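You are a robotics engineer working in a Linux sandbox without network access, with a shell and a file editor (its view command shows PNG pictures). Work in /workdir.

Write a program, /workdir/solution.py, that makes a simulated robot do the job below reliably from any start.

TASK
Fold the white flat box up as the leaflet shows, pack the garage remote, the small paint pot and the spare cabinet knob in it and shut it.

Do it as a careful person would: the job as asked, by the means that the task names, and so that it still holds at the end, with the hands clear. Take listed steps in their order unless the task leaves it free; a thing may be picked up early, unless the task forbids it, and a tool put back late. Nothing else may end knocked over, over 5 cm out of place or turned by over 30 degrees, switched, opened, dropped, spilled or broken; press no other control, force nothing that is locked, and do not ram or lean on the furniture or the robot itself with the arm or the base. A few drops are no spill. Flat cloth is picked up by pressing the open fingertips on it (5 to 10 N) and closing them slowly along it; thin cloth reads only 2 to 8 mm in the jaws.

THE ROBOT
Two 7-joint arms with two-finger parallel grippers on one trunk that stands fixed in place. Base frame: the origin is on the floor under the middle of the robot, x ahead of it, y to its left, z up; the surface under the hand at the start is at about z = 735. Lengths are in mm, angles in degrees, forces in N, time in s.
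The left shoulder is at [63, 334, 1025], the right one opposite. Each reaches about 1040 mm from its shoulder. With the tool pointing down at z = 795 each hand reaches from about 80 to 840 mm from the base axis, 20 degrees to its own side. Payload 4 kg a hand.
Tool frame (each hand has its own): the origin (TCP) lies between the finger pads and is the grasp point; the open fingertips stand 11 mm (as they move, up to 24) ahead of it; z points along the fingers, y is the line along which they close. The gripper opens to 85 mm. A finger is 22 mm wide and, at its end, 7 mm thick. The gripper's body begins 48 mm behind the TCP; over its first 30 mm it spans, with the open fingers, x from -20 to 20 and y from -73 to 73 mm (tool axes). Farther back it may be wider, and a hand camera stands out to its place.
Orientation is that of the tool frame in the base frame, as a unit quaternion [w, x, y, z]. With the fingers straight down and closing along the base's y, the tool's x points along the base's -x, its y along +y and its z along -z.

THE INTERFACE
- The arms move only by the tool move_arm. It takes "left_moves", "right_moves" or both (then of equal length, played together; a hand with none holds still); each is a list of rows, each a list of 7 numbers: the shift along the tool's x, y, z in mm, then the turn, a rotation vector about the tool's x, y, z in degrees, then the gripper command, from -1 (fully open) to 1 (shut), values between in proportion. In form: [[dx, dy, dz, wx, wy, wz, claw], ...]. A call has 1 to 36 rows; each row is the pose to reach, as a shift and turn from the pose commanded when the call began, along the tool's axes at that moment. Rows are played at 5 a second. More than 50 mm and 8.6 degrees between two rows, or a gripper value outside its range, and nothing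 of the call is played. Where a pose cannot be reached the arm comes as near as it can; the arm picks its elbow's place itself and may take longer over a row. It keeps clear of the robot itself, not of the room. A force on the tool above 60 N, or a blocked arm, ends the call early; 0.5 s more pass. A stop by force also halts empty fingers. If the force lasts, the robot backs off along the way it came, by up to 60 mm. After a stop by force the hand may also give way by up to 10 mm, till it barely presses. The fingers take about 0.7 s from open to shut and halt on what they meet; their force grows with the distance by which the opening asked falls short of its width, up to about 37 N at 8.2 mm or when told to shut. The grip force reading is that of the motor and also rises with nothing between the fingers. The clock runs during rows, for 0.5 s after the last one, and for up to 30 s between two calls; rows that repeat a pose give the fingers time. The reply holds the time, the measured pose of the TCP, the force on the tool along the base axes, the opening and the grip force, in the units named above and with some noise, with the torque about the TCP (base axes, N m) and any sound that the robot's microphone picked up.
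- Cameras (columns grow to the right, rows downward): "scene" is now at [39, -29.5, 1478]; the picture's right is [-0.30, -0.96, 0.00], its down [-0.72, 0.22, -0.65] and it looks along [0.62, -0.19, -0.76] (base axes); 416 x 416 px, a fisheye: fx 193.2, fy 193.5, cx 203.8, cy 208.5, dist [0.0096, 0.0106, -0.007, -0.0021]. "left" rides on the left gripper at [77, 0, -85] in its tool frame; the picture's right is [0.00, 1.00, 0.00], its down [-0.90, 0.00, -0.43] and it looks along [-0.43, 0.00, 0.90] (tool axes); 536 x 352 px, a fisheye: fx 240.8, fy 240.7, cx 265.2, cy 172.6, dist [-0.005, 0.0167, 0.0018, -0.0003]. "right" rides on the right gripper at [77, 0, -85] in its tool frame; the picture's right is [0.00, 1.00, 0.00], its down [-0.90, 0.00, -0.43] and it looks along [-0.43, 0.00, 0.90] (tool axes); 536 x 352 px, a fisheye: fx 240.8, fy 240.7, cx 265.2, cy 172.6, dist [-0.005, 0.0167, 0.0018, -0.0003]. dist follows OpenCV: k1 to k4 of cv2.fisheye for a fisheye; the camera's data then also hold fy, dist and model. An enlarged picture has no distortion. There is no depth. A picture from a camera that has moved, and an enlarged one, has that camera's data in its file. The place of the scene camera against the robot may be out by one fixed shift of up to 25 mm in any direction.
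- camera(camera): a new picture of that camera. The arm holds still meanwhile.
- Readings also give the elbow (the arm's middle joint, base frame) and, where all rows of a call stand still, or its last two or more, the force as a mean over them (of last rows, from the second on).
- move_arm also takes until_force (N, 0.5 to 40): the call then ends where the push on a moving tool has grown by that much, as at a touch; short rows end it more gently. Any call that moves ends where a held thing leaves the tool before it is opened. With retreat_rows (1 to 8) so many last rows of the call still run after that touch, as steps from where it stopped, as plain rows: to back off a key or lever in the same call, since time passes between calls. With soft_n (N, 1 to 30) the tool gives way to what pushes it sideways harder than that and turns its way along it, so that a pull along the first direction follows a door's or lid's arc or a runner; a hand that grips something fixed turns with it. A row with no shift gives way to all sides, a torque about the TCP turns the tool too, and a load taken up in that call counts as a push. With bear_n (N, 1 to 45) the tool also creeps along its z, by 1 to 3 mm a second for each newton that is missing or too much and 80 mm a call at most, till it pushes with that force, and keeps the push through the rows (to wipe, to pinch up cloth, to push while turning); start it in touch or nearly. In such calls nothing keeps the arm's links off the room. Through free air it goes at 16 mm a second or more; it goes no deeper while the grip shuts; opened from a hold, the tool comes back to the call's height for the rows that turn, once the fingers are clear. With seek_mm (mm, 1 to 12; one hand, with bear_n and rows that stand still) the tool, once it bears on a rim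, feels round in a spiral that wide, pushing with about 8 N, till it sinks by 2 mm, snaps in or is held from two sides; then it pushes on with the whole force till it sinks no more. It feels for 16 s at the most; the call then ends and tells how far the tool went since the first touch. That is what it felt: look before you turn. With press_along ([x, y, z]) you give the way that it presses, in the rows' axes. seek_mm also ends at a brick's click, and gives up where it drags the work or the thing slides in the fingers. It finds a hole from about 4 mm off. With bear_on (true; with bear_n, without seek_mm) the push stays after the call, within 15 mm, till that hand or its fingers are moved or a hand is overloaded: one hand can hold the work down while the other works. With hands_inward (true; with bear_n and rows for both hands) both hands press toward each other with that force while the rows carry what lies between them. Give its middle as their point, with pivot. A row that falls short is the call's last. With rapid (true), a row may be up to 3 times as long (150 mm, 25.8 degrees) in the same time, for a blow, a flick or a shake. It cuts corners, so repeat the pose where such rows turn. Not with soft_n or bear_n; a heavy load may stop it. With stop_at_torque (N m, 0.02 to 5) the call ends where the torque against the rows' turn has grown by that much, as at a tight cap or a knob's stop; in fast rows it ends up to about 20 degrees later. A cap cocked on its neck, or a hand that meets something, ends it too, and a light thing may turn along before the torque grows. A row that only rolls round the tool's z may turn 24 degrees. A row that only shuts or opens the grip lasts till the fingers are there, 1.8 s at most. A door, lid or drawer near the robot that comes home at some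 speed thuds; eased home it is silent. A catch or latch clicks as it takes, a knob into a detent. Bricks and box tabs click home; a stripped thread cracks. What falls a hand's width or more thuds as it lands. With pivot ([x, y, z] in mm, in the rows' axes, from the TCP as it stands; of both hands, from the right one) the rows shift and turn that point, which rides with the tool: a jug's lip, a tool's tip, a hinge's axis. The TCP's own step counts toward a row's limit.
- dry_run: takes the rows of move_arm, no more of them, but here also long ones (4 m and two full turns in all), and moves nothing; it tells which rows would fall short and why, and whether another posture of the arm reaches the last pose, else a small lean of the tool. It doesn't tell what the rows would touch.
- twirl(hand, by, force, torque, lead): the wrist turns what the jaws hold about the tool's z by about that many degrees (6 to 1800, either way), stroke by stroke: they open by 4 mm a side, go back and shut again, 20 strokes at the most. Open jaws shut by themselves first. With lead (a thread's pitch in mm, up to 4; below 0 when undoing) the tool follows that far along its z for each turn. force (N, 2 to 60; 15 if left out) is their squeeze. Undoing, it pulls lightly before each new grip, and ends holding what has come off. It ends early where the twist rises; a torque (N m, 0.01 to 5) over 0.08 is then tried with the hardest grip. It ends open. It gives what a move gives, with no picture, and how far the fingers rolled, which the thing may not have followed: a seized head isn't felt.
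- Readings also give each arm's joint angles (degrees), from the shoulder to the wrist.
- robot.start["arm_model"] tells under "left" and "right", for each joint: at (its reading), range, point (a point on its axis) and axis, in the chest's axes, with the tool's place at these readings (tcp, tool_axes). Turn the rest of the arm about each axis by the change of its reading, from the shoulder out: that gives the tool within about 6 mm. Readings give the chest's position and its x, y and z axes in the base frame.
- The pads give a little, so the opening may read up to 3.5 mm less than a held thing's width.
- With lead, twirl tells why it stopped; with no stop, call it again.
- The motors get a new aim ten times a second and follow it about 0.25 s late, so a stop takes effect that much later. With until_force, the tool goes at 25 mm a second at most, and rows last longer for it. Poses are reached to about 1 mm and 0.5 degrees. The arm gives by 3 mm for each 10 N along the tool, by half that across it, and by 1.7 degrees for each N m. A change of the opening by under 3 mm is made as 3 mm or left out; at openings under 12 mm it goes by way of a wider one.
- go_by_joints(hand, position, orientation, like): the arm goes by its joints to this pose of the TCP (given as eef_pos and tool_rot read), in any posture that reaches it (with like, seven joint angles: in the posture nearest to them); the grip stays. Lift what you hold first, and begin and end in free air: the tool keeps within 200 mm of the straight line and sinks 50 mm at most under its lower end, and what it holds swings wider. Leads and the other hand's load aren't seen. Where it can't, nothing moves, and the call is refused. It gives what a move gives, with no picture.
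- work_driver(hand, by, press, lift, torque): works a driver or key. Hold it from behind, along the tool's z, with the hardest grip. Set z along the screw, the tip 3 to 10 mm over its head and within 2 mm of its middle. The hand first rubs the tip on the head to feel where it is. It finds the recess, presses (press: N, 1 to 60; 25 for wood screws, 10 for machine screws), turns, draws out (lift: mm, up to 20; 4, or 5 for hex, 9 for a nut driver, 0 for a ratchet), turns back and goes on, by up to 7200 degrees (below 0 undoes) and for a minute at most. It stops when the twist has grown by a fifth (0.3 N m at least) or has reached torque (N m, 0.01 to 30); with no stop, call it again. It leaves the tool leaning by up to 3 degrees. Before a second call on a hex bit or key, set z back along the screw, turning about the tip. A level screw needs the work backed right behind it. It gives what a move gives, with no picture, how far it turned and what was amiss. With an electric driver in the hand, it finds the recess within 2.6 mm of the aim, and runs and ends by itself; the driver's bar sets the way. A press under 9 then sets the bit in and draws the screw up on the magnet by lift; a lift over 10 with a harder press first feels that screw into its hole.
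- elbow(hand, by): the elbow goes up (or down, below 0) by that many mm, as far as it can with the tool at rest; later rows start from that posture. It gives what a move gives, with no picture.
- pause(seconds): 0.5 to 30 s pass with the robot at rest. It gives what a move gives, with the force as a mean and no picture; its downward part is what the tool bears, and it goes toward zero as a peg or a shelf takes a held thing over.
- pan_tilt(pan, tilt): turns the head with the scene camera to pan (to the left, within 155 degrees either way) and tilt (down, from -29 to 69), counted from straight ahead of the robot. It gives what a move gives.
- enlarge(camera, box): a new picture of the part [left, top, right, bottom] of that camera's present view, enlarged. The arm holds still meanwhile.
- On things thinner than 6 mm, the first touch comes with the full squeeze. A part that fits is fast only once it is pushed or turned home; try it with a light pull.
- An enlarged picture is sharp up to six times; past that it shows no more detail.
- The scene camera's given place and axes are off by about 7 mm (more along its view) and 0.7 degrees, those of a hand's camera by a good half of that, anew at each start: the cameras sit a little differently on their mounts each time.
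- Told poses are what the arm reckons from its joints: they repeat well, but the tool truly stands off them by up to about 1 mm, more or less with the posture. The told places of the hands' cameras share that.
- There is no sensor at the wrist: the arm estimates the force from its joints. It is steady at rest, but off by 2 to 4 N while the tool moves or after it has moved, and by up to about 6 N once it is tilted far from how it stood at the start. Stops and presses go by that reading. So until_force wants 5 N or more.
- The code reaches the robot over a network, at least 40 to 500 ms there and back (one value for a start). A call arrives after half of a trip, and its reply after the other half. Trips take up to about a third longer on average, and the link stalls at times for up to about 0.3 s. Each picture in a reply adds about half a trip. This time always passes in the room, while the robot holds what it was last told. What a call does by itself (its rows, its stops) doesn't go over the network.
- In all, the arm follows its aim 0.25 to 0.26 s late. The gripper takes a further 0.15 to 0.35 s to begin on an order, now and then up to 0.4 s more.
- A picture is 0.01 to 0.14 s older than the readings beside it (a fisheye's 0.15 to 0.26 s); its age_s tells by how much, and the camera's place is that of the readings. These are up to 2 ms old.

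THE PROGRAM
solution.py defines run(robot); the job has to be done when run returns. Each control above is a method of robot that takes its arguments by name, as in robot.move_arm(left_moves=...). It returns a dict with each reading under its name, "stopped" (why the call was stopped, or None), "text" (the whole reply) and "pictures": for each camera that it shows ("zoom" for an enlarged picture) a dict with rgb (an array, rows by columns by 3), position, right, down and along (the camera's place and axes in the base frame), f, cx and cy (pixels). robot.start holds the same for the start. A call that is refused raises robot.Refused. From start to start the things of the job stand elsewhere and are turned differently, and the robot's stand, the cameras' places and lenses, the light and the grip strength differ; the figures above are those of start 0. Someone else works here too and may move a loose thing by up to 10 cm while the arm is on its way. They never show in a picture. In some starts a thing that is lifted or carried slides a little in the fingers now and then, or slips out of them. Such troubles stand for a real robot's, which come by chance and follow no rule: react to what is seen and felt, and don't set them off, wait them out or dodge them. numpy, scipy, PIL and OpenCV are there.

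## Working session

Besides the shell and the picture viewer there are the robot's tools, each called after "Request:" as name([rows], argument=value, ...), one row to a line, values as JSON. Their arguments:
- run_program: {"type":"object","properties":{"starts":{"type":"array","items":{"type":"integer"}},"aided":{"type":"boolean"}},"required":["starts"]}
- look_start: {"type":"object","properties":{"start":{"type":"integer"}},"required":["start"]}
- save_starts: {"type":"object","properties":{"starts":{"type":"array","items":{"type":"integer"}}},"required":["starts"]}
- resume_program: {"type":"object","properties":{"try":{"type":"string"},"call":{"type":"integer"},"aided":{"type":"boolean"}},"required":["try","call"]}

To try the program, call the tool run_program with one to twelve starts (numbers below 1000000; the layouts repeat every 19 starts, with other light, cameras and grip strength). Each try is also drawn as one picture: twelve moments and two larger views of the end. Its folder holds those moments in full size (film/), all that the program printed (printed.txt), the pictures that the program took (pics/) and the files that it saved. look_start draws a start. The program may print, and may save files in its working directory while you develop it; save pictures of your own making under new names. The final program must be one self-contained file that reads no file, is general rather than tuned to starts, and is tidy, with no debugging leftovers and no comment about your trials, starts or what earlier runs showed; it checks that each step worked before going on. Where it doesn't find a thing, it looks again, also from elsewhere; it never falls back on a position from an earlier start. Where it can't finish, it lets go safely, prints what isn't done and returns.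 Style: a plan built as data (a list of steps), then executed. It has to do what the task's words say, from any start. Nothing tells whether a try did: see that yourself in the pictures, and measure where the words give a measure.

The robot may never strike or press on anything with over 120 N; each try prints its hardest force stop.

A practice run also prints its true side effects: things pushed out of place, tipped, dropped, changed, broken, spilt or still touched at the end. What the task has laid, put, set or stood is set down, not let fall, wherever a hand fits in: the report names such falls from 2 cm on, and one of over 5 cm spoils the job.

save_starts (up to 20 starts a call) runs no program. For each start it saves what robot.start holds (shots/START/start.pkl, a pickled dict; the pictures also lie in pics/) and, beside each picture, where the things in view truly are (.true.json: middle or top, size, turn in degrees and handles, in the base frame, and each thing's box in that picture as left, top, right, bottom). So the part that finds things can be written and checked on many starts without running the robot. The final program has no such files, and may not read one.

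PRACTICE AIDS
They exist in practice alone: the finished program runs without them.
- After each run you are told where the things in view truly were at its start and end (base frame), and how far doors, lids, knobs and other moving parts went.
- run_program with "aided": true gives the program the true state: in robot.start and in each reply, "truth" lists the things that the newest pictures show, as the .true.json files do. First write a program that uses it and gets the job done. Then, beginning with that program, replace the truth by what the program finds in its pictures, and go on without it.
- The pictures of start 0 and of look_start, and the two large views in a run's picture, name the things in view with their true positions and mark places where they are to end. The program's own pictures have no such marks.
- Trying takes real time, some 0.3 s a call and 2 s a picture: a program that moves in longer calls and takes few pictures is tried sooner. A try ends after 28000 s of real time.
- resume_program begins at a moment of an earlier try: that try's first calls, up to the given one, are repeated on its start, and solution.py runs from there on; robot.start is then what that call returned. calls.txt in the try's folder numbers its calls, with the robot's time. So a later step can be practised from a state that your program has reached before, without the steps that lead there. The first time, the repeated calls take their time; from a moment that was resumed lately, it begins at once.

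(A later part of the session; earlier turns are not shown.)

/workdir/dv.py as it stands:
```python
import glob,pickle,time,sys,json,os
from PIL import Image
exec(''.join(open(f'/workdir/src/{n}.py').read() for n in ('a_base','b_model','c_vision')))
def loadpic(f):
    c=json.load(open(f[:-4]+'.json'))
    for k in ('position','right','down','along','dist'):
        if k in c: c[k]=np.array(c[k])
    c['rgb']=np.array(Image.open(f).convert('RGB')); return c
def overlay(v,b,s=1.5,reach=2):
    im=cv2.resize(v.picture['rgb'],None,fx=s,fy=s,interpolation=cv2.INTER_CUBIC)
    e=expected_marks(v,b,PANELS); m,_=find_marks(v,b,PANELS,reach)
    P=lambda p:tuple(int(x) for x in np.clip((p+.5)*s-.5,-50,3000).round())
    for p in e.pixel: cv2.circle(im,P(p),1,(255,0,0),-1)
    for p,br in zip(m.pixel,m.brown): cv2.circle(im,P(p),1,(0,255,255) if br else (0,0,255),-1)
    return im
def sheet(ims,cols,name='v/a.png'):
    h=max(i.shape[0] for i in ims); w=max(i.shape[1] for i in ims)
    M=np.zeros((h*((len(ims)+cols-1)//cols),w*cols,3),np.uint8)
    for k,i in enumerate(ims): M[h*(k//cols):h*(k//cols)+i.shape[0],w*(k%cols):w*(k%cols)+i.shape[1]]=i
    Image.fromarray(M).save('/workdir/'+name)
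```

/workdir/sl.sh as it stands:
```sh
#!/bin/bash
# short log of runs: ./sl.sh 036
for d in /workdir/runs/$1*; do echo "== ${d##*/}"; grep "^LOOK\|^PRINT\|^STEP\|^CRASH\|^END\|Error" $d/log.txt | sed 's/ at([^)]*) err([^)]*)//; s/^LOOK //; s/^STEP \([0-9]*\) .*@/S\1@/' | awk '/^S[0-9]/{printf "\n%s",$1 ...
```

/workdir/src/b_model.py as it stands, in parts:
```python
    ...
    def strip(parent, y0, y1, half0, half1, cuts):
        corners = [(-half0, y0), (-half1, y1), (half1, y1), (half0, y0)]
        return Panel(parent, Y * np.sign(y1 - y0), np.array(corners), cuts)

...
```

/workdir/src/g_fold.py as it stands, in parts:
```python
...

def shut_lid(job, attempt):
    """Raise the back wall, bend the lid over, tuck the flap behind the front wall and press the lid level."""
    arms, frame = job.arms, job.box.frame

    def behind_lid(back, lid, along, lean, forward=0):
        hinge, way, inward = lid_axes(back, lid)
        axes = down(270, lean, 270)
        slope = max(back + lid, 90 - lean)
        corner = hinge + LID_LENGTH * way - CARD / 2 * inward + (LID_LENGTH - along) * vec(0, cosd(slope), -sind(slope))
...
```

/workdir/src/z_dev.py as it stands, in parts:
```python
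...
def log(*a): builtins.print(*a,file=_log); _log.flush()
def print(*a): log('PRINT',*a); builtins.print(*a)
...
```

Request:
run_program(starts=[0,8,11,1,10,6], aided=true)

```text
start 0: the program ran to its end; ended at 1136 s after 482 calls; force stops 0; side effects: none; picture: runs/038_start0/film.png
truly, at the start (base frame, mm): white flat box middle [483.0, 128.0, 736.0], turned -179.0 degrees; garage remote middle [586.0, 393.0, 743.0], turned -97.0 degrees; white flat box inside top [483.0, 126.0, 738.0], turned -179.0 degrees; small paint pot middle [445.0, -327.0, 748.0], turned 23.0 degrees; spare cabinet knob middle [460.0, 378.0, 747.0], turned -33.0 degrees; white flat box inner wall middle [480.0, 305.0, 736.0], turned to -0.0 degrees (shut 90.0, open 0.0); white flat box wall top middle [481.0, 276.0, 736.0], turned to -0.0 degrees (shut 90.0, open 0.0); white flat box front wall middle [481.0, 246.0, 736.0], turned to -0.0 degrees (shut 90.0, open 0.0); white flat box left front ear middle [594.0, 247.0, 736.0], turned to -0.0 degrees (shut 90.0, open 0.0); white flat box right front ear middle [368.0, 244.0, 736.0], turned to -0.0 degrees (shut 90.0, open 0.0); white flat box right back ear middle [371.0, 9.0, 736.0], turned to 0.0 degrees (shut 90.0, open 0.0); white flat box right lid wing middle [383.0, -108.0, 736.0], turned to 0.0 degrees (shut 90.0, open 0.0); white flat box back wall middle [484.0, 9.0, 736.0], turned to -0.0 degrees (shut 90.0, open 0.0); white flat box lid middle [485.0, -104.0, 736.0], turned to 0.0 degrees (shut 90.0, open 0.0); white flat box right side middle [369.0, 126.0, 736.0], turned to 0.0 degrees (shut 90.0, open 0.0); white flat box lid flap middle [487.0, -212.0, 736.0], turned to 0.0 degrees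 (shut 90.0, open 0.0)
truly, at the end (base frame, mm): white flat box middle [431.0, 67.0, 736.0], turned -180.0 degrees; garage remote middle [401.0, 42.0, 746.0], turned -90.0 degrees; white flat box inside top [431.0, 65.0, 738.0], turned -180.0 degrees; small paint pot middle [476.0, 59.0, 751.0], turned -6.0 degrees; spare cabinet knob middle [403.0, 107.0, 751.0], turned -90.0 degrees; white flat box lid flap middle [432.0, -238.0, 843.0], turned to 56.8 degrees (shut 90.0, open 0.0); white flat box wall top middle [431.0, 155.0, 790.0], turned to 89.6 degrees (shut 90.0, open 0.0); white flat box right lid wing middle [351.0, -150.0, 808.0], turned to 91.2 degrees (shut 90.0, open 0.0); white flat box lid middle [432.0, -155.0, 788.0], turned to 4.8 degrees (shut 90.0, open 0.0); white flat box right front ear middle [373.0, 155.0, 763.0], turned to 89.6 degrees (shut 90.0, open 0.0); white flat box front wall middle [431.0, 158.0, 763.0], turned to 89.5 degrees (shut 90.0, open 0.0); white flat box inner wall middle [431.0, 151.0, 763.0], turned to 89.6 degrees (shut 90.0, open 0.0); white flat box left lid wing middle [513.0, -150.0, 808.0], turned to 92.5 degrees (shut 90.0, open 0.0); white flat box left front ear middle [488.0, 155.0, 763.0], turned to 89.6 degrees (shut 90.0, open 0.0)
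truly, parts that move: white flat box inner wall turns from 90 (shut) to 0 (open) degrees: -0 at the start, -0 to 107.9 on the way, 89.6 at the end; white flat box wall top turns from 90 (shut) to 0 (open) degrees: -0 at the start, -0.2 to 98.4 on the way, 89.6 at the end; white flat box front wall turns from 90 (shut) to 0 (open) degrees: -0 at the start, -0.7 to 90.8 on the way, 89.5 at the end; white flat box left front ear turns from 90 (shut) to 0 (open) degrees: -0 at the start, -14.9 to 157.1 on the way, 89.6 at the end; white flat box right front ear turns from 90 (shut) to 0 (open) degrees: -0 at the start, -16.5 to 156.9 on the way, 89.6 at the end; white flat box right back ear turns from 90 (shut) to 0 (open) degrees: 0 at the start, -16.5 to 156.9 on the way, 92.7 at the end; white flat box right lid wing turns from 90 (shut) to 0 (open) degrees: 0 at the start, 0 to 152.4 on the way, 91.2 at the end; white flat box back wall turns from 90 (shut) to 0 (open) degrees: -0 at the start, -1 to 76.2 on the way, 18.5 at the end
make room round the blank: the small paint pot is not in the fingers
shut the lid: the card is not at the height where it should be
shut the lid: the card is not at the height where it should be
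shut the lid: the card is not at the height where it should be
Not done: shut the lid

start 8: the program ran to its end; ended at 1047 s after 445 calls; force stops 0; side effects: none; picture: runs/038_start8/film.png
truly, at the start (base frame, mm): white flat box middle [453.0, 175.0, 736.0], turned -178.0 degrees; garage remote middle [496.0, 519.0, 743.0], turned -176.0 degrees; white flat box inside top [453.0, 173.0, 738.0], turned -178.0 degrees; small paint pot middle [572.0, -372.0, 748.0], turned 128.0 degrees; spare cabinet knob middle [592.0, 506.0, 747.0], turned -6.0 degrees; white flat box inner wall middle [447.0, 353.0, 736.0], turned to -0.0 degrees (shut 90.0, open 0.0); white flat box wall top middle [448.0, 323.0, 736.0], turned to -0.0 degrees (shut 90.0, open 0.0); white flat box right back ear middle [344.0, 54.0, 736.0], turned to 0.0 degrees (shut 90.0, open 0.0); white flat box front wall middle [449.0, 293.0, 736.0], turned to -0.0 degrees (shut 90.0, open 0.0); white flat box right lid wing middle [358.0, -63.0, 736.0], turned to 0.0 degrees (shut 90.0, open 0.0); white flat box back wall middle [457.0, 57.0, 736.0], turned to -0.0 degrees (shut 90.0, open 0.0); white flat box left front ear middle [562.0, 296.0, 736.0], turned to -0.0 degrees (shut 90.0, open 0.0); white flat box lid middle [461.0, -56.0, 736.0], turned to 0.0 degrees (shut 90.0, open 0.0); white flat box right side middle [340.0, 171.0, 736.0], turned to 0.0 degrees (shut 90.0, open 0.0); white flat box right front ear middle [336.0, 289.0, 736.0], turned to -0.0 degrees (shut 90.0, open 0.0); white flat box left back ear middle [570.0, 61.0, 736.0], turned to 0.0 degrees (shut 90.0, open 0.0)
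truly, at the end (base frame, mm): white flat box middle [442.0, 77.0, 736.0], turned -179.0 degrees; garage remote middle [412.0, 55.0, 746.0], turned 91.0 degrees; white flat box inside top [442.0, 76.0, 738.0], turned -179.0 degrees; small paint pot middle [486.0, 71.0, 751.0], turned 129.0 degrees; spare cabinet knob middle [414.0, 118.0, 751.0], turned 1.0 degrees; white flat box lid flap middle [445.0, -225.0, 847.0], turned to 57.3 degrees (shut 90.0, open 0.0); white flat box wall top middle [441.0, 166.0, 790.0], turned to 88.1 degrees (shut 90.0, open 0.0); white flat box right front ear middle [384.0, 165.0, 763.0], turned to 89.6 degrees (shut 90.0, open 0.0); white flat box front wall middle [441.0, 169.0, 763.0], turned to 89.5 degrees (shut 90.0, open 0.0); white flat box right lid wing middle [363.0, -139.0, 808.0], turned to 92.0 degrees (shut 90.0, open 0.0); white flat box inner wall middle [441.0, 162.0, 764.0], turned to 91.1 degrees (shut 90.0, open 0.0); white flat box left front ear middle [499.0, 166.0, 763.0], turned to 89.6 degrees (shut 90.0, open 0.0); white flat box lid middle [444.0, -144.0, 788.0], turned to 8.7 degrees (shut 90.0, open 0.0); white flat box left lid wing middle [526.0, -137.0, 808.0], turned to 92.0 degrees (shut 90.0, open 0.0)
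truly, parts that move: white flat box inner wall turns from 90 (shut) to 0 (open) degrees: -0 at the start, -0 to 107.2 on the way, 91.1 at the end; white flat box wall top turns from 90 (shut) to 0 (open) degrees: -0 at the start, -0.3 to 97.6 on the way, 88.1 at the end; white flat box right back ear turns from 90 (shut) to 0 (open) degrees: 0 at the start, -19.1 to 157 on the way, 92.4 at the end; white flat box front wall turns from 90 (shut) to 0 (open) degrees: -0 at the start, -0.9 to 90.6 on the way, 89.5 at the end; white flat box right lid wing turns from 90 (shut) to 0 (open) degrees: 0 at the start, 0 to 155.4 on the way, 92 at the end; white flat box back wall turns from 90 (shut) to 0 (open) degrees: -0 at the start, -0.5 to 67.8 on the way, 16.4 at the end; white flat box left front ear turns from 90 (shut) to 0 (open) degrees: -0 at the start, -21.3 to 157.4 on the way, 89.6 at the end; white flat box lid turns from 90 (shut) to 0 (open) degrees: 0 at the start, 0 to 12.4 on the way, 8.7 at the end
pack the garage remote: the garage remote is not in the fingers
shut the lid: the card is not at the height where it should be
shut the lid: the card is not at the height where it should be
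shut the lid: the card is not at the height where it should be
Not done: shut the lid

start 11: the program ran to its end; ended at 1333 s after 522 calls; force stops 0; side effects: none; picture: runs/038_start11/film.png
truly, at the start (base frame, mm): white flat box middle [382.0, 68.0, 736.0], turned -175.0 degrees; garage remote middle [650.0, 413.0, 743.0], turned -136.0 degrees; white flat box inside top [382.0, 67.0, 738.0], turned -175.0 degrees; small paint pot middle [493.0, -424.0, 748.0], turned -170.0 degrees; spare cabinet knob middle [532.0, 368.0, 747.0], turned -172.0 degrees; white flat box left lid wing middle [505.0, -156.0, 736.0], turned to 0.0 degrees (shut 90.0, open 0.0); white flat box left back ear middle [505.0, -38.0, 736.0], turned to 0.0 degrees (shut 90.0, open 0.0); white flat box lid middle [403.0, -162.0, 736.0], turned to 0.0 degrees (shut 90.0, open 0.0); white flat box back wall middle [392.0, -49.0, 736.0], turned to -0.0 degrees (shut 90.0, open 0.0); white flat box left front ear middle [483.0, 196.0, 736.0], turned to -0.0 degrees (shut 90.0, open 0.0); white flat box inner wall middle [366.0, 245.0, 736.0], turned to -0.0 degrees (shut 90.0, open 0.0); white flat box lid flap middle [412.0, -270.0, 736.0], turned to 0.0 degrees (shut 90.0, open 0.0); white flat box wall top middle [368.0, 216.0, 736.0], turned to -0.0 degrees (shut 90.0, open 0.0); white flat box front wall middle [371.0, 186.0, 736.0], turned to -0.0 degrees (shut 90.0, open 0.0); white flat box left side middle [494.0, 79.0, 736.0], turned to 0.0 degrees (shut 90.0, open 0.0); white flat box right lid wing middle [300.0, -175.0, 736.0], turned to 0.0 degrees (shut 90.0, open 0.0)
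truly, at the end (base frame, mm): white flat box middle [376.0, 53.0, 736.0], turned -177.0 degrees; garage remote middle [347.0, 32.0, 746.0], turned 93.0 degrees; white flat box inside top [376.0, 51.0, 738.0], turned -177.0 degrees; small paint pot middle [422.0, 52.0, 751.0], turned -166.0 degrees; spare cabinet knob middle [345.0, 97.0, 751.0], turned 93.0 degrees; white flat box wall top middle [371.0, 141.0, 790.0], turned to 89.4 degrees (shut 90.0, open 0.0); white flat box front wall middle [371.0, 144.0, 763.0], turned to 89.5 degrees (shut 90.0, open 0.0); white flat box inner wall middle [371.0, 137.0, 763.0], turned to 89.8 degrees (shut 90.0, open 0.0); white flat box lid flap middle [371.0, 133.0, 761.0], turned to 86.6 degrees (shut 90.0, open 0.0)
truly, parts that move: white flat box left lid wing turns from 90 (shut) to 0 (open) degrees: 0 at the start, 0 to 154 on the way, 89.5 at the end; white flat box left back ear turns from 90 (shut) to 0 (open) degrees: 0 at the start, -19.8 to 157.1 on the way, 89.5 at the end; white flat box lid turns from 90 (shut) to 0 (open) degrees: 0 at the start, 0 to 93.4 on the way, 93.4 at the end; white flat box back wall turns from 90 (shut) to 0 (open) degrees: -0 at the start, -0.5 to 90.6 on the way, 88.8 at the end; white flat box left front ear turns from 90 (shut) to 0 (open) degrees: -0 at the start, -19.9 to 157.4 on the way, 89.6 at the end; white flat box inner wall turns from 90 (shut) to 0 (open) degrees: -0 at the start, -0 to 108.1 on the way, 89.8 at the end; white flat box lid flap turns from 90 (shut) to 0 (open) degrees: 0 at the start, 0 to 135.3 on the way, 86.6 at the end; white flat box wall top turns from 90 (shut) to 0 (open) degrees: -0 at the start, -0.2 to 98.3 on the way, 89.4 at the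 end

start 1: the program ran to its end; ended at 1250 s after 476 calls; force stops 0; side effects: none; picture: runs/038_start1/film.png
truly, at the start (base frame, mm): white flat box middle [480.0, 101.0, 736.0], turned 180.0 degrees; garage remote middle [434.0, 436.0, 743.0], turned 62.0 degrees; white flat box inside top [480.0, 100.0, 738.0], turned 180.0 degrees; small paint pot middle [645.0, -282.0, 748.0], turned -21.0 degrees; spare cabinet knob middle [735.0, 321.0, 747.0], turned -79.0 degrees; white flat box left lid wing middle [581.0, -134.0, 736.0], turned to 0.0 degrees (shut 90.0, open 0.0); white flat box lid middle [478.0, -130.0, 736.0], turned to 0.0 degrees (shut 90.0, open 0.0); white flat box inner wall middle [482.0, 279.0, 736.0], turned to -0.0 degrees (shut 90.0, open 0.0); white flat box wall top middle [481.0, 249.0, 736.0], turned to -0.0 degrees (shut 90.0, open 0.0); white flat box back wall middle [479.0, -17.0, 736.0], turned to -0.0 degrees (shut 90.0, open 0.0); white flat box left back ear middle [592.0, -17.0, 736.0], turned to 0.0 degrees (shut 90.0, open 0.0); white flat box front wall middle [481.0, 220.0, 736.0], turned to -0.0 degrees (shut 90.0, open 0.0); white flat box lid flap middle [477.0, -238.0, 736.0], turned to 0.0 degrees (shut 90.0, open 0.0); white flat box left front ear middle [594.0, 218.0, 736.0], turned to -0.0 degrees (shut 90.0, open 0.0); white flat box right lid wing middle [376.0, -133.0, 736.0], turned to 0.0 degrees (shut 90.0, open 0.0); leaflet middle [775.0, 23.0, 868.0], turned -107.0 degrees
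truly, at the end (base frame, mm): white flat box middle [409.0, 66.0, 736.0], turned -179.0 degrees; garage remote middle [379.0, 43.0, 746.0], turned 91.0 degrees; spare cabinet knob middle [380.0, 107.0, 751.0], turned -89.0 degrees; white flat box wall top middle [407.0, 155.0, 790.0], turned to 88.2 degrees (shut 90.0, open 0.0); white flat box front wall middle [407.0, 158.0, 763.0], turned to 89.5 degrees (shut 90.0, open 0.0); white flat box inner wall middle [408.0, 151.0, 764.0], turned to 91.0 degrees (shut 90.0, open 0.0); white flat box lid flap middle [408.0, 146.0, 763.0], turned to 86.0 degrees (shut 90.0, open 0.0)
truly, parts that move: white flat box left lid wing turns from 90 (shut) to 0 (open) degrees: 0 at the start, 0 to 154.4 on the way, 92.4 at the end; white flat box lid turns from 90 (shut) to 0 (open) degrees: 0 at the start, 0 to 93.8 on the way, 93.8 at the end; white flat box inner wall turns from 90 (shut) to 0 (open) degrees: -0 at the start, -0 to 107.9 on the way, 91 at the end; white flat box wall top turns from 90 (shut) to 0 (open) degrees: -0 at the start, -0.2 to 98.2 on the way, 88.2 at the end; white flat box back wall turns from 90 (shut) to 0 (open) degrees: -0 at the start, -0.7 to 90.6 on the way, 87.7 at the end; white flat box left back ear turns from 90 (shut) to 0 (open) degrees: 0 at the start, -15.9 to 157.1 on the way, 89.8 at the end; white flat box front wall turns from 90 (shut) to 0 (open) degrees: -0 at the start, -0.3 to 90.8 on the way, 89.5 at the end; white flat box lid flap turns from 90 (shut) to 0 (open) degrees: 0 at the start, 0 to 119.8 on the way, 86 at the end

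start 10: the program ran to its end; ended at 1333 s after 541 calls; force stops 0; side effects: none; picture: runs/038_start10/film.png
truly, at the start (base frame, mm): white flat box middle [437.0, 45.0, 736.0], turned 170.0 degrees; garage remote middle [383.0, 394.0, 743.0], turned 15.0 degrees; white flat box inside top [437.0, 43.0, 738.0], turned 170.0 degrees; small paint pot middle [572.0, -260.0, 748.0], turned 11.0 degrees; spare cabinet knob middle [286.0, 189.0, 747.0], turned -82.0 degrees; white flat box inner wall middle [468.0, 219.0, 736.0], turned to -0.0 degrees (shut 90.0, open 0.0); white flat box back wall middle [416.0, -72.0, 736.0], turned to -0.0 degrees (shut 90.0, open 0.0); white flat box right back ear middle [305.0, -51.0, 736.0], turned to 0.0 degrees (shut 90.0, open 0.0); white flat box wall top middle [463.0, 191.0, 736.0], turned to -0.0 degrees (shut 90.0, open 0.0); white flat box right side middle [326.0, 65.0, 736.0], turned to 0.0 degrees (shut 90.0, open 0.0); white flat box lid middle [396.0, -183.0, 736.0], turned to 0.0 degrees (shut 90.0, open 0.0); white flat box right lid wing middle [295.0, -168.0, 736.0], turned to 0.0 degrees (shut 90.0, open 0.0); white flat box front wall middle [458.0, 161.0, 736.0], turned to -0.0 degrees (shut 90.0, open 0.0); white flat box left back ear middle [528.0, -91.0, 736.0], turned to 0.0 degrees (shut 90.0, open 0.0); white flat box left front ear middle [569.0, 140.0, 736.0], turned to -0.0 degrees (shut 90.0, open 0.0); white flat box left side middle [548.0, 25.0, 736.0], turned to 0.0 degrees (shut 90.0, open 0.0)
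truly, at the end (base frame, mm): white flat box middle [400.0, 52.0, 736.0], turned -178.0 degrees; garage remote middle [371.0, 32.0, 746.0], turned 91.0 degrees; white flat box inside top [400.0, 50.0, 738.0], turned -178.0 degrees; small paint pot middle [445.0, 50.0, 751.0], turned 12.0 degrees; spare cabinet knob middle [370.0, 97.0, 751.0], turned 2.0 degrees; white flat box wall top middle [397.0, 140.0, 790.0], turned to 89.0 degrees (shut 90.0, open 0.0); white flat box front wall middle [397.0, 144.0, 763.0], turned to 89.5 degrees (shut 90.0, open 0.0); white flat box inner wall middle [397.0, 136.0, 763.0], turned to 90.2 degrees (shut 90.0, open 0.0); white flat box lid flap middle [398.0, 132.0, 761.0], turned to 85.5 degrees (shut 90.0, open 0.0)
truly, parts that move: white flat box inner wall turns from 90 (shut) to 0 (open) degrees: -0 at the start, -0 to 108.7 on the way, 90.2 at the end; white flat box back wall turns from 90 (shut) to 0 (open) degrees: -0 at the start, -0.9 to 90.6 on the way, 87.7 at the end; white flat box right back ear turns from 90 (shut) to 0 (open) degrees: 0 at the start, -17.2 to 157.4 on the way, 89.5 at the end; white flat box wall top turns from 90 (shut) to 0 (open) degrees: -0 at the start, -0.2 to 98.7 on the way, 89 at the end; white flat box right side turns from 90 (shut) to 0 (open) degrees: 0 at the start, 0 to 142.3 on the way, 89.7 at the end; white flat box lid turns from 90 (shut) to 0 (open) degrees: 0 at the start, 0 to 94.2 on the way, 94.2 at the end; white flat box right lid wing turns from 90 (shut) to 0 (open) degrees: 0 at the start, 0 to 153.6 on the way, 90.3 at the end; white flat box front wall turns from 90 (shut) to 0 (open) degrees: -0 at the start, -1 to 90.7 on the way, 89.5 at the end

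start 6: the program ran to its end; ended at 1260 s after 497 calls; force stops 0; side effects: none; picture: runs/038_start6/film.png
truly, at the start (base frame, mm): white flat box middle [519.0, 78.0, 736.0], turned -161.0 degrees; garage remote middle [670.0, 353.0, 743.0], turned 82.0 degrees; white flat box inside top [520.0, 76.0, 738.0], turned -161.0 degrees; small paint pot middle [738.0, -352.0, 748.0], turned 32.0 degrees; spare cabinet knob middle [406.0, 397.0, 747.0], turned 124.0 degrees; white flat box inner wall middle [462.0, 246.0, 736.0], turned to -0.0 degrees (shut 90.0, open 0.0); white flat box wall top middle [472.0, 218.0, 736.0], turned to -0.0 degrees (shut 90.0, open 0.0); white flat box front wall middle [481.0, 190.0, 736.0], turned to -0.0 degrees (shut 90.0, open 0.0); white flat box right back ear middle [450.0, -70.0, 736.0], turned to 0.0 degrees (shut 90.0, open 0.0); white flat box right side middle [412.0, 41.0, 736.0], turned to 0.0 degrees (shut 90.0, open 0.0); white flat box left front ear middle [589.0, 225.0, 736.0], turned to -0.0 degrees (shut 90.0, open 0.0); white flat box right front ear middle [375.0, 153.0, 736.0], turned to -0.0 degrees (shut 90.0, open 0.0); white flat box right lid wing middle [498.0, -178.0, 736.0], turned to 0.0 degrees (shut 90.0, open 0.0); white flat box back wall middle [558.0, -34.0, 736.0], turned to -0.0 degrees (shut 90.0, open 0.0); white flat box left side middle [627.0, 114.0, 736.0], turned to 0.0 degrees (shut 90.0, open 0.0); white flat box lid middle [594.0, -141.0, 736.0], turned to 0.0 degrees (shut 90.0, open 0.0)
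truly, at the end (base frame, mm): white flat box middle [451.0, 55.0, 736.0], turned -178.0 degrees; garage remote middle [422.0, 34.0, 746.0], turned 92.0 degrees; white flat box inside top [451.0, 54.0, 738.0], turned -178.0 degrees; small paint pot middle [496.0, 52.0, 751.0], turned 34.0 degrees; spare cabinet knob middle [422.0, 101.0, 751.0], turned -178.0 degrees; white flat box wall top middle [449.0, 144.0, 790.0], turned to 89.4 degrees (shut 90.0, open 0.0); white flat box front wall middle [448.0, 147.0, 763.0], turned to 89.5 degrees (shut 90.0, open 0.0); white flat box inner wall middle [449.0, 140.0, 763.0], turned to 89.8 degrees (shut 90.0, open 0.0); white flat box lid flap middle [449.0, 136.0, 761.0], turned to 86.6 degrees (shut 90.0, open 0.0)
truly, parts that move: white flat box inner wall turns from 90 (shut) to 0 (open) degrees: -0 at the start, -0 to 108.7 on the way, 89.8 at the end; white flat box wall top turns from 90 (shut) to 0 (open) degrees: -0 at the start, -0.2 to 98.8 on the way, 89.4 at the end; white flat box front wall turns from 90 (shut) to 0 (open) degrees: -0 at the start, -1.4 to 90.6 on the way, 89.5 at the end; white flat box right back ear turns from 90 (shut) to 0 (open) degrees: 0 at the start, -19 to 158.1 on the way, 89.5 at the end; white flat box right side turns from 90 (shut) to 0 (open) degrees: 0 at the start, -0.1 to 143 on the way, 89.5 at the end; white flat box left front ear turns from 90 (shut) to 0 (open) degrees: -0 at the start, -21.3 to 157.4 on the way, 89.6 at the end; white flat box right front ear turns from 90 (shut) to 0 (open) degrees: -0 at the start, -19.1 to 156.7 on the way, 89.6 at the end; white flat box right lid wing turns from 90 (shut) to 0 (open) degrees: 0 at the start, 0 to 154.5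 on the way, 89.2 at the end
```

```bash
cd /workdir; sed -i 's/s\/ at(\[^)\]\*)\/\/;/s\/ at([^)]*) err([^)]*)\/\/;/' sl.sh; cat > sl.py <<'E'
import sys,glob,re
for d in sorted(glob.glob(f'/workdir/runs/{sys.argv[1]}*')):
    o=[]; worst=0; lo=int(sys.argv[2]) if len(sys.argv)>2 else 0; st=0
    for l in open(d+'/log.txt'):
        l=l.strip()
        if l.startswith('STEP'): m=re.match(r'STEP (\d+).*@(\d+)',l); st=int(m[1]); o.append(f'|S{m[1]}@{m[2]}') if st>=lo else 0
        elif st<lo: continue
        elif l.startswith('LOOK'):
            m=re.search(r'err\(([^)]*)\)(.*)',l)
            if m:
                e=[abs(float(x)) for x in m[1].split(',')]; worst=max(worst,*e[:2])
                if max(e)>2: o.append('ERR('+m[1]+')')
                for k,a,b,x in re.findall(r'(\w+)=(-?[\d.]+)/(-?\d+)(!?)',m[2]):
                    if x or abs(float(a)-float(b))>2.5: o.append(f'{k}={a}/{b}!')
                    elif k[1:] in('s','w','l') or (k[1:] in 'fb' and float(b)>40 and abs(float(b)-93)>1.5) or (st==10 or st==17): o.append(f'{k}{b}')
            elif 'err' not in l: o.append(l[-40:])
        elif l.startswith(('PRINT','CRASH','END')) or 'Error' in l: o.append('<'+l.replace('PRINT ','')[:120]+'>')
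    print(d.split('/')[-1],f'err{worst}',re.sub(r'(\|S\d+@\d+ )+(?=\|S)','',' '.join(o)))
E
python3 sl.py 038
```

```text
038_start0 err1.0 |S2@38 <make room round the blank: the small paint pot is not in the fingers> |S3@75 Ns85 |S4@118 Fs85 |S10@273 BW25 Lid8 |S11@293 Nw91 |S12@323 Fw92 |S13@364 Fl57 |S17@449 <shut the lid: the card is not at the height where it should be> BW18 Lid5 <shut the lid: the card is not at the height where it should be> BW18 Lid5 <shut the lid: the card is not at the height where it should be> BW18 Lid5 <Not done: shut the lid>
038_start1 err1.3 |S3@60 Ns85 |S4@104 Fs85 |S10@268 BW24 Lid10 |S11@289 Nw92 |S12@319 Fw92 |S13@359 Fl57 |S17@443 BW=52.0/88! Lid=90.0/94! <END 476 1249.2 Ns=90 Fs=90 Nf=90 Ff=90 Nb=90 Fb=90 FW=90 WT=88 IW=91 BW=88 Lid=94 Fl=86 Fw=92 Nw=92>
038_start10 err1.3 |S3@77 Ns85 |S4@114 Fs85 |S10@281 BW20 Lid=-8.1/14! |S11@302 Nw92 |S12@341 Fw92 |S13@387 Fl57 |S17@471 BW=52.7/66! Lid=0.0/49! BW88 Lid=8.5/94! <END 541 1332.0 Ns=90 Fs=90 Nf=90 Ff=90 Nb=90 Fb=90 FW=90 WT=89 IW=90 BW=88 Lid=94 Fl=86 Fw=90 Nw=90>
038_start11 err0.8 |S3@38 Ns85 |S4@90 Fs85 |S10@264 BW22 Lid13 |S11@284 Nw92 |S12@314 Fw92 |S13@367 Fl58 |S17@451 BW=52.5/66! Lid=0.0/49! BW=92.2/89! Lid=-7.0/93! <END 522 1332.5 Ns=90 Fs=90 Nf=90 Ff=90 Nb=90 Fb=90 FW=90 WT=89 IW=90 BW=89 Lid=93 Fl=87 Fw=90 Nw=89>
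038_start6 err1.3 |S3@38 Ns0 Ns85 |S4@122 Fs86 |S10@259 BW20 Lid14 |S11@279 Nw93 |S12@310 Fw92 |S13@342 Fl56 |S17@426 BW=86.3/67! Lid=2.1/55! BW89 Lid=6.0/93! <END 497 1259.1 Ns=90 Fs=90 Nf=90 Ff=90 Nb=90 Fb=90 FW=90 WT=89 IW=90 BW=89 Lid=93 Fl=87 Fw=89 Nw=89>
038_start8 err1.5 |S3@38 Ns85 |S4@81 Fs86 |S10@229 BW22 Lid12 |S11@249 Nw92 |S12@279 Fw92 |S13@311 Fl57 |S14@335 <pack the garage remote: the garage remote is not in the fingers> |S17@412 <shut the lid: the card is not at the height where it should be> BW16 Lid8 <shut the lid: the card is not at the height where it should be> BW16 Lid9 <shut the lid: the card is not at the height where it should be> BW16 Lid9 <Not done: shut the lid>
```

```bash
cd /workdir; sed -n '/^STEP 17/,$p' runs/038_start0/log.txt | head -7 | cut -c1-150; sed -n '/^STEP 17/,$p' runs/038_start11/log.txt | sed 's/_run_code.//; s/shut_lid//; s/ g0//g; s/ remote([^)]*)//; s/ pot([^)]*)//; s/ knob([^)]*)//' | cut -c1-160
```

```text
STEP 17 shut the lid @449 t=1061.0
  [450] travel.travel L(-0.4,91.0,82.4) g0 F(1,0,1)
  [451] hold.press L(-0.3,90.8,61.6) g0 F(-1,1,0)
  [452] hold.press L(-0.1,90.7,56.2) g0 F(-1,2,5)
  [453] hold.press L(0.8,92.1,54.4) g0 F(-3,5,22)
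  [454] hold.press L(0.7,94.7,52.6) g0 F(0,4,20)
  [455] hold.press L(0.8,95.9,51.7) g0 F(-1,4,23)
STEP 17 shut the lid @451 t=1089.0
  [452] travel.travel L(-0.5,90.2,82.1) F(1,-2,1)
  [453] hold.press L(-0.2,89.8,61.2) F(-0,-0,0)
  [454] hold.press L(-0.1,91.0,55.4) F(-1,-1,2)
  [455] hold.press L(0.0,90.1,54.8) F(-2,3,32)
  [456] hold.press L(-0.2,92.3,53.6) F(1,0,18)
  [457] hold.press L(-0.2,92.6,53.1) F(0,1,25)
  [458] travel.travel R(-0.6,-387.3,41.8) F(1,-1,-3)
  [459]  R(-0.5,-76.3,194.4) F(1,0,-2) Lid=30
  [460]  R(-0.2,-94.8,83.3) F(3,-1,-2) BW=84 Lid=26
  [461]  R(-0.6,-68.8,69.7) F(2,-2,1) BW=91 Lid=60
  [462] .ease_off L(-0.5,92.9,54.7) F(0,-2,-2)
  [463]  L(0.3,91.9,131.2) F(1,3,0) Lid=51 Fl=71
  [464]  L(0.3,90.4,104.7) F(1,1,0) R(0.2,-68.6,71.2) F(-0,-1,5) Lid=57 Fl=87
  [465]  L(-0.3,81.2,96.3) F(-1,2,0) R(0.3,-68.2,70.7) F(-0,-0,5) Fl=102
  [466]  L(-0.0,72.8,91.6) F(0,2,-1) R(0.5,-67.9,69.9) F(-1,-0,7) Fl=114
  [467]  L(-0.2,69.1,90.8) F(-0,3,-2) R(0.6,-67.6,69.9) F(-1,-2,7) Fl=119
  [468]  L(0.1,71.1,85.3) F(-0,2,-1) R(0.6,-66.7,68.8) F(1,-1,7) Lid=61
  [469]  L(0.0,74.3,76.1) F(-0,1,-0) R(0.7,-65.6,67.1) F(1,-1,8) Lid=64 Fl=117
  [470]  L(-0.1,78.2,66.7) F(0,1,-1) R(0.7,-65.0,65.5) F(0,-1,11) Lid=68 Fl=114
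  [471]  L(-0.2,80.8,61.8) F(2,-0,3) R(0.8,-64.7,65.2) F(-0,-2,13) FW=89 Fl=112
  [472]  L(-0.5,109.5,108.2) F(-2,3,-5) Lid=61 Fl=60
  [473]  L(-1.3,65.8,118.3) F(-2,13,0) BW=86 Lid=64 Fl=135 box(375,72,736 y-177 t0)
  [474]  L(1.4,66.6,80.8) F(-0,17,6) R(2.3,-70.4,64.8) F(-3,-14,23) Nb=89 Fb=89 Lid=74 Fl=129 box(375,72,740 y-177 t2)
  [475]  L(1.1,67.9,71.0) F(0,20,6) R(2.4,-72.5,63.8) F(-3,-18,24) Lid=79 Fl=125 Nw=90 box(375,71,745 y-177 t5)
  [476]  L(1.4,69.7,65.3) F(-2,24,10) R(2.5,-72.0,63.3) F(-2,-17,26) Lid=81
  [477]  L(1.3,70.2,63.7) F(-2,26,12) R(2.8,-71.2,63.2) F(-3,-16,29)
  [478] .wait L(2.6,67.3,62.5) F(0,21,8) R(4.6,-74.2,63.0) F(-1,-20,29) box(377,68,743 y-176 t4)
  [479]  R(0.1,-72.5,152.2) F(2,1,-2) Fw=90 box(376,59,743 y-177 t4)
  [480]  L(-0.2,59.1,122.9) F(0,-0,-2) BW=66 Lid=56 Fl=75 box(376,53,736 y-177 t0)
  [481] park.travel L(26.5,391.0,302.9) g46 F(-3,-1,-0) R(-19.8,-528.3,303.4) g46 F(0,1,-1) Lid=49
  [482] .wait
LOOK [489] at(375.5,53.0,3.1) err(-0.5,0.0,0.1) BW=52.5/66! Lid=0.0/49!
  [490] travel.travel L(-0.8,90.6,82.5) F(-1,-2,-0)
  [491] hold.press L(-0.7,90.5,61.5) F(-2,-1,0)
  [492] hold.press L(0.1,90.5,55.7) F(-2,-1,4)
  [493] hold.press L(0.2,90.7,54.8) F(-4,1,28)
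  [494] hold.press L(0.1,91.7,54.2) F(-1,-0,22)
  [495] hold.press L(0.1,92.3,53.5) F(-2,-0,24)
  [496] travel.travel R(-0.0,-149.0,166.6) F(2,2,-2)
  [497]  R(-0.1,9.8,146.9) F(2,-2,0) Lid=58
  [498]  R(-0.2,-73.3,73.4) F(3,1,-0) BW=83 Lid=62
  [499]  R(0.0,-69.2,69.2) F(4,0,-0) BW=85 Lid=69
  [500] .ease_off L(-0.1,91.9,54.9) F(-1,-3,1)
  [501]  L(-0.4,90.5,130.7) F(-0,-1,1)
  [502]  L(-0.4,90.5,105.8) F(-0,0,0) R(0.1,-67.5,68.4) F(3,1,2)
  [503]  L(-0.1,81.7,96.7) F(0,3,2) R(0.1,-68.0,68.1) F(4,-1,1) Lid=71 Fl=89
  [504]  L(0.2,73.3,92.4) F(1,3,0) R(0.2,-67.8,67.9) F(4,-2,2) Fl=113
  [505]  L(-0.0,69.5,91.8) F(1,4,-1) R(0.2,-67.9,67.8) F(4,-2,2) Fl=123
  [506]  L(0.1,71.3,86.5) F(0,1,-1) R(0.2,-66.8,67.0) F(3,-2,4) Lid=73
  [507]  L(0.4,74.6,76.4) F(0,-0,-0) R(0.3,-65.2,66.0) F(3,-2,7) BW=87 Lid=76
  [508]  L(0.1,78.5,66.5) F(0,0,1) R(0.2,-64.0,64.7) F(2,-1,10) Lid=78 Fl=119
  [509]  L(0.2,80.6,61.8) F(2,-2,4) R(0.2,-63.2,64.1) F(1,-2,12) Fl=116
  [510]  L(-0.2,106.9,110.1) F(-1,-1,-2) BW=89 Lid=91 Fl=89
  [511]  L(0.2,59.3,118.2) F(-1,-0,1)
  [512]  L(-0.6,59.1,78.6) F(-0,-1,0) R(0.0,-62.1,59.7) F(1,1,4)
  [513]  L(-0.3,59.8,68.1) F(-1,-1,0) R(0.0,-61.7,58.9) F(1,1,7) Lid=93 Fl=87
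  [514]  L(-0.3,59.3,61.3) F(-1,-0,-1) R(0.1,-61.6,58.8) F(-1,-0,12) Nb=91 Fb=91
  [515]  L(-0.5,59.3,58.1) F(-2,-0,-1) R(0.1,-61.6,58.8) F(-0,-0,12)
  [516] .wait R(0.9,-61.6,58.9) F(0,0,12)
  [517]  R(0.0,-72.5,152.2) F(1,1,0) Ns=90
  [518]  L(-0.6,59.7,123.3) F(-1,-0,-2)
  [519] park.travel L(26.9,406.5,303.6) g46 F(0,0,0) R(-22.9,-513.8,304.0) g46 F(1,0,0)
  [520] .wait
LOOK [522] at(375.9,52.9,3.2) err(-0.1,-0.1,0.2) BW=92.2/89! Lid=-7.0/93!
END 522 1332.5 Ns=90 Fs=90 Nf=90 Ff=90 Nb=90 Fb=90 FW=90 WT=89 IW=90 BW=89 Lid=93 Fl=87 Fw=90 Nw=89
```

```bash
cd /workdir; for s in 1 6; do sed -n '/^STEP 17/,/^LOOK/p' runs/038_start$s/log.txt | sed 's/_run_code.//; s/shut_lid//; s/ g0//g; s/ remote([^)]*)//; s/ pot([^)]*)//; s/ knob([^)]*)//' | cut -c1-130 | sed -n '8,24p'; echo; done; python3 - <<'E'
import pickle,glob
from dv import *
ims=[]
for d,n in (('038_start11',483),('038_start11',484),('038_start11',521),('038_start1',475)):
    p=pickle.load(open(f'runs/{d}/views/{n:04d}.pkl','rb')); ims.append(cv2.resize(p['picture']['rgb'],(330,330),interpolation=cv2.INTER_AREA))
sheet(ims,4)
E
```

```text
  [450] travel.travel R(0.2,-386.9,43.7) F(-2,0,1)
  [451]  R(-0.3,-76.3,194.7) F(-2,-1,2) Lid=23
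  [452]  R(0.4,-94.4,83.2) F(-1,-4,3) BW=87 Lid=20
  [453]  R(0.1,-69.1,70.5) F(0,-3,5) BW=90 Lid=58
  [454] .ease_off L(0.1,92.9,54.3) F(-0,2,-1)
  [455]  L(0.6,90.9,131.2) F(-2,0,0)
  [456]  L(0.2,91.2,106.1) F(-1,3,2) R(0.3,-67.6,68.0) F(-2,-1,2) BW=88 Lid=67 Fl=65
  [457]  L(0.3,81.9,96.4) F(-1,4,2) R(0.4,-67.4,67.9) F(-2,-3,4) BW=86 Lid=70 Fl=90
  [458]  L(0.3,74.3,91.8) F(0,5,2) R(0.4,-67.8,67.6) F(-2,-4,5) Fl=110
  [459]  L(0.3,71.0,91.7) F(-0,6,0) R(0.4,-68.0,67.5) F(-2,-6,5) Fl=118
  [460]  L(0.2,72.6,85.8) F(-0,5,3) R(0.4,-66.6,67.0) F(-2,-5,6) Lid=72 Fl=120
  [461]  L(0.3,75.2,76.4) F(-2,5,2) R(0.4,-65.5,66.0) F(-3,-6,9) Lid=75
  [462]  L(0.1,79.1,66.6) F(-1,5,1) R(0.3,-64.2,64.8) F(-3,-5,9) BW=89 Lid=78 Fl=117
  [463]  L(0.4,83.1,60.3) F(-2,4,3) R(0.1,-63.3,64.0) F(-4,-5,11) Fl=109
  [464]  L(0.3,107.3,110.2) F(-1,2,-1) Lid=90 Fl=90
  [465]  L(1.0,59.5,118.3) F(-2,2,-1)
  [466]  L(-0.4,60.0,77.6) F(-1,2,-1) R(0.5,-61.9,60.1) F(-3,-2,9)

  [433] travel.travel R(0.2,-389.0,36.5) F(1,3,-1)
  [434]  R(-0.4,-75.6,193.7) F(2,2,-1) Lid=32
  [435]  R(-0.4,-94.5,83.4) F(2,2,1) BW=83 Lid=27
  [436]  R(-0.1,-69.5,69.6) F(1,-1,2) BW=91 Lid=59
  [437] .ease_off L(0.1,95.4,54.3) F(-0,-1,0)
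  [438]  L(0.0,92.1,132.4) F(2,4,-0) Lid=51 Fl=70
  [439]  L(0.1,91.6,106.2) F(-1,1,1) R(0.3,-69.0,70.4) F(-0,-1,5) Lid=57 Fl=84
  [440]  L(0.1,81.9,96.8) F(-0,2,1) R(0.4,-68.6,69.9) F(-0,-1,5) Fl=100
  [441]  L(0.2,73.7,91.6) F(1,0,-1) R(0.6,-67.9,69.6) F(-1,-1,6) Fl=113
  [442]  L(-0.0,70.3,91.4) F(2,1,-1) R(0.6,-67.9,69.5) F(-1,-2,8) Fl=117
  [443]  L(0.1,71.7,85.6) F(2,1,-0) R(0.4,-67.3,68.4) F(-1,-1,8) Lid=61
  [444]  L(0.1,74.8,77.0) F(1,3,-1) R(0.7,-66.3,66.6) F(-2,-2,9) Lid=64
  [445]  L(-0.3,78.8,67.2) F(2,2,-0) R(0.8,-65.7,65.5) F(-2,-2,11) Lid=67 Fl=112
  [446]  L(-0.1,81.3,62.6) F(1,1,6) R(0.9,-65.4,65.1) F(-2,-2,14) FW=89 Lid=69 Fl=110
  [447]  L(-0.6,109.5,108.9) F(0,6,-2) Lid=61 Fl=58
  [448]  L(-1.1,65.5,118.5) F(-1,13,1) BW=89 Lid=59 Fl=136 box(451,76,736 y-179 t0)
  [449]  L(1.9,68.3,81.6) F(-1,17,7) R(3.0,-69.3,64.8) F(-1,-9,19) Nb=89 Fb=89 BW=85 Lid=73 Fl=128 box(451,76,739 y-179 t2)
```

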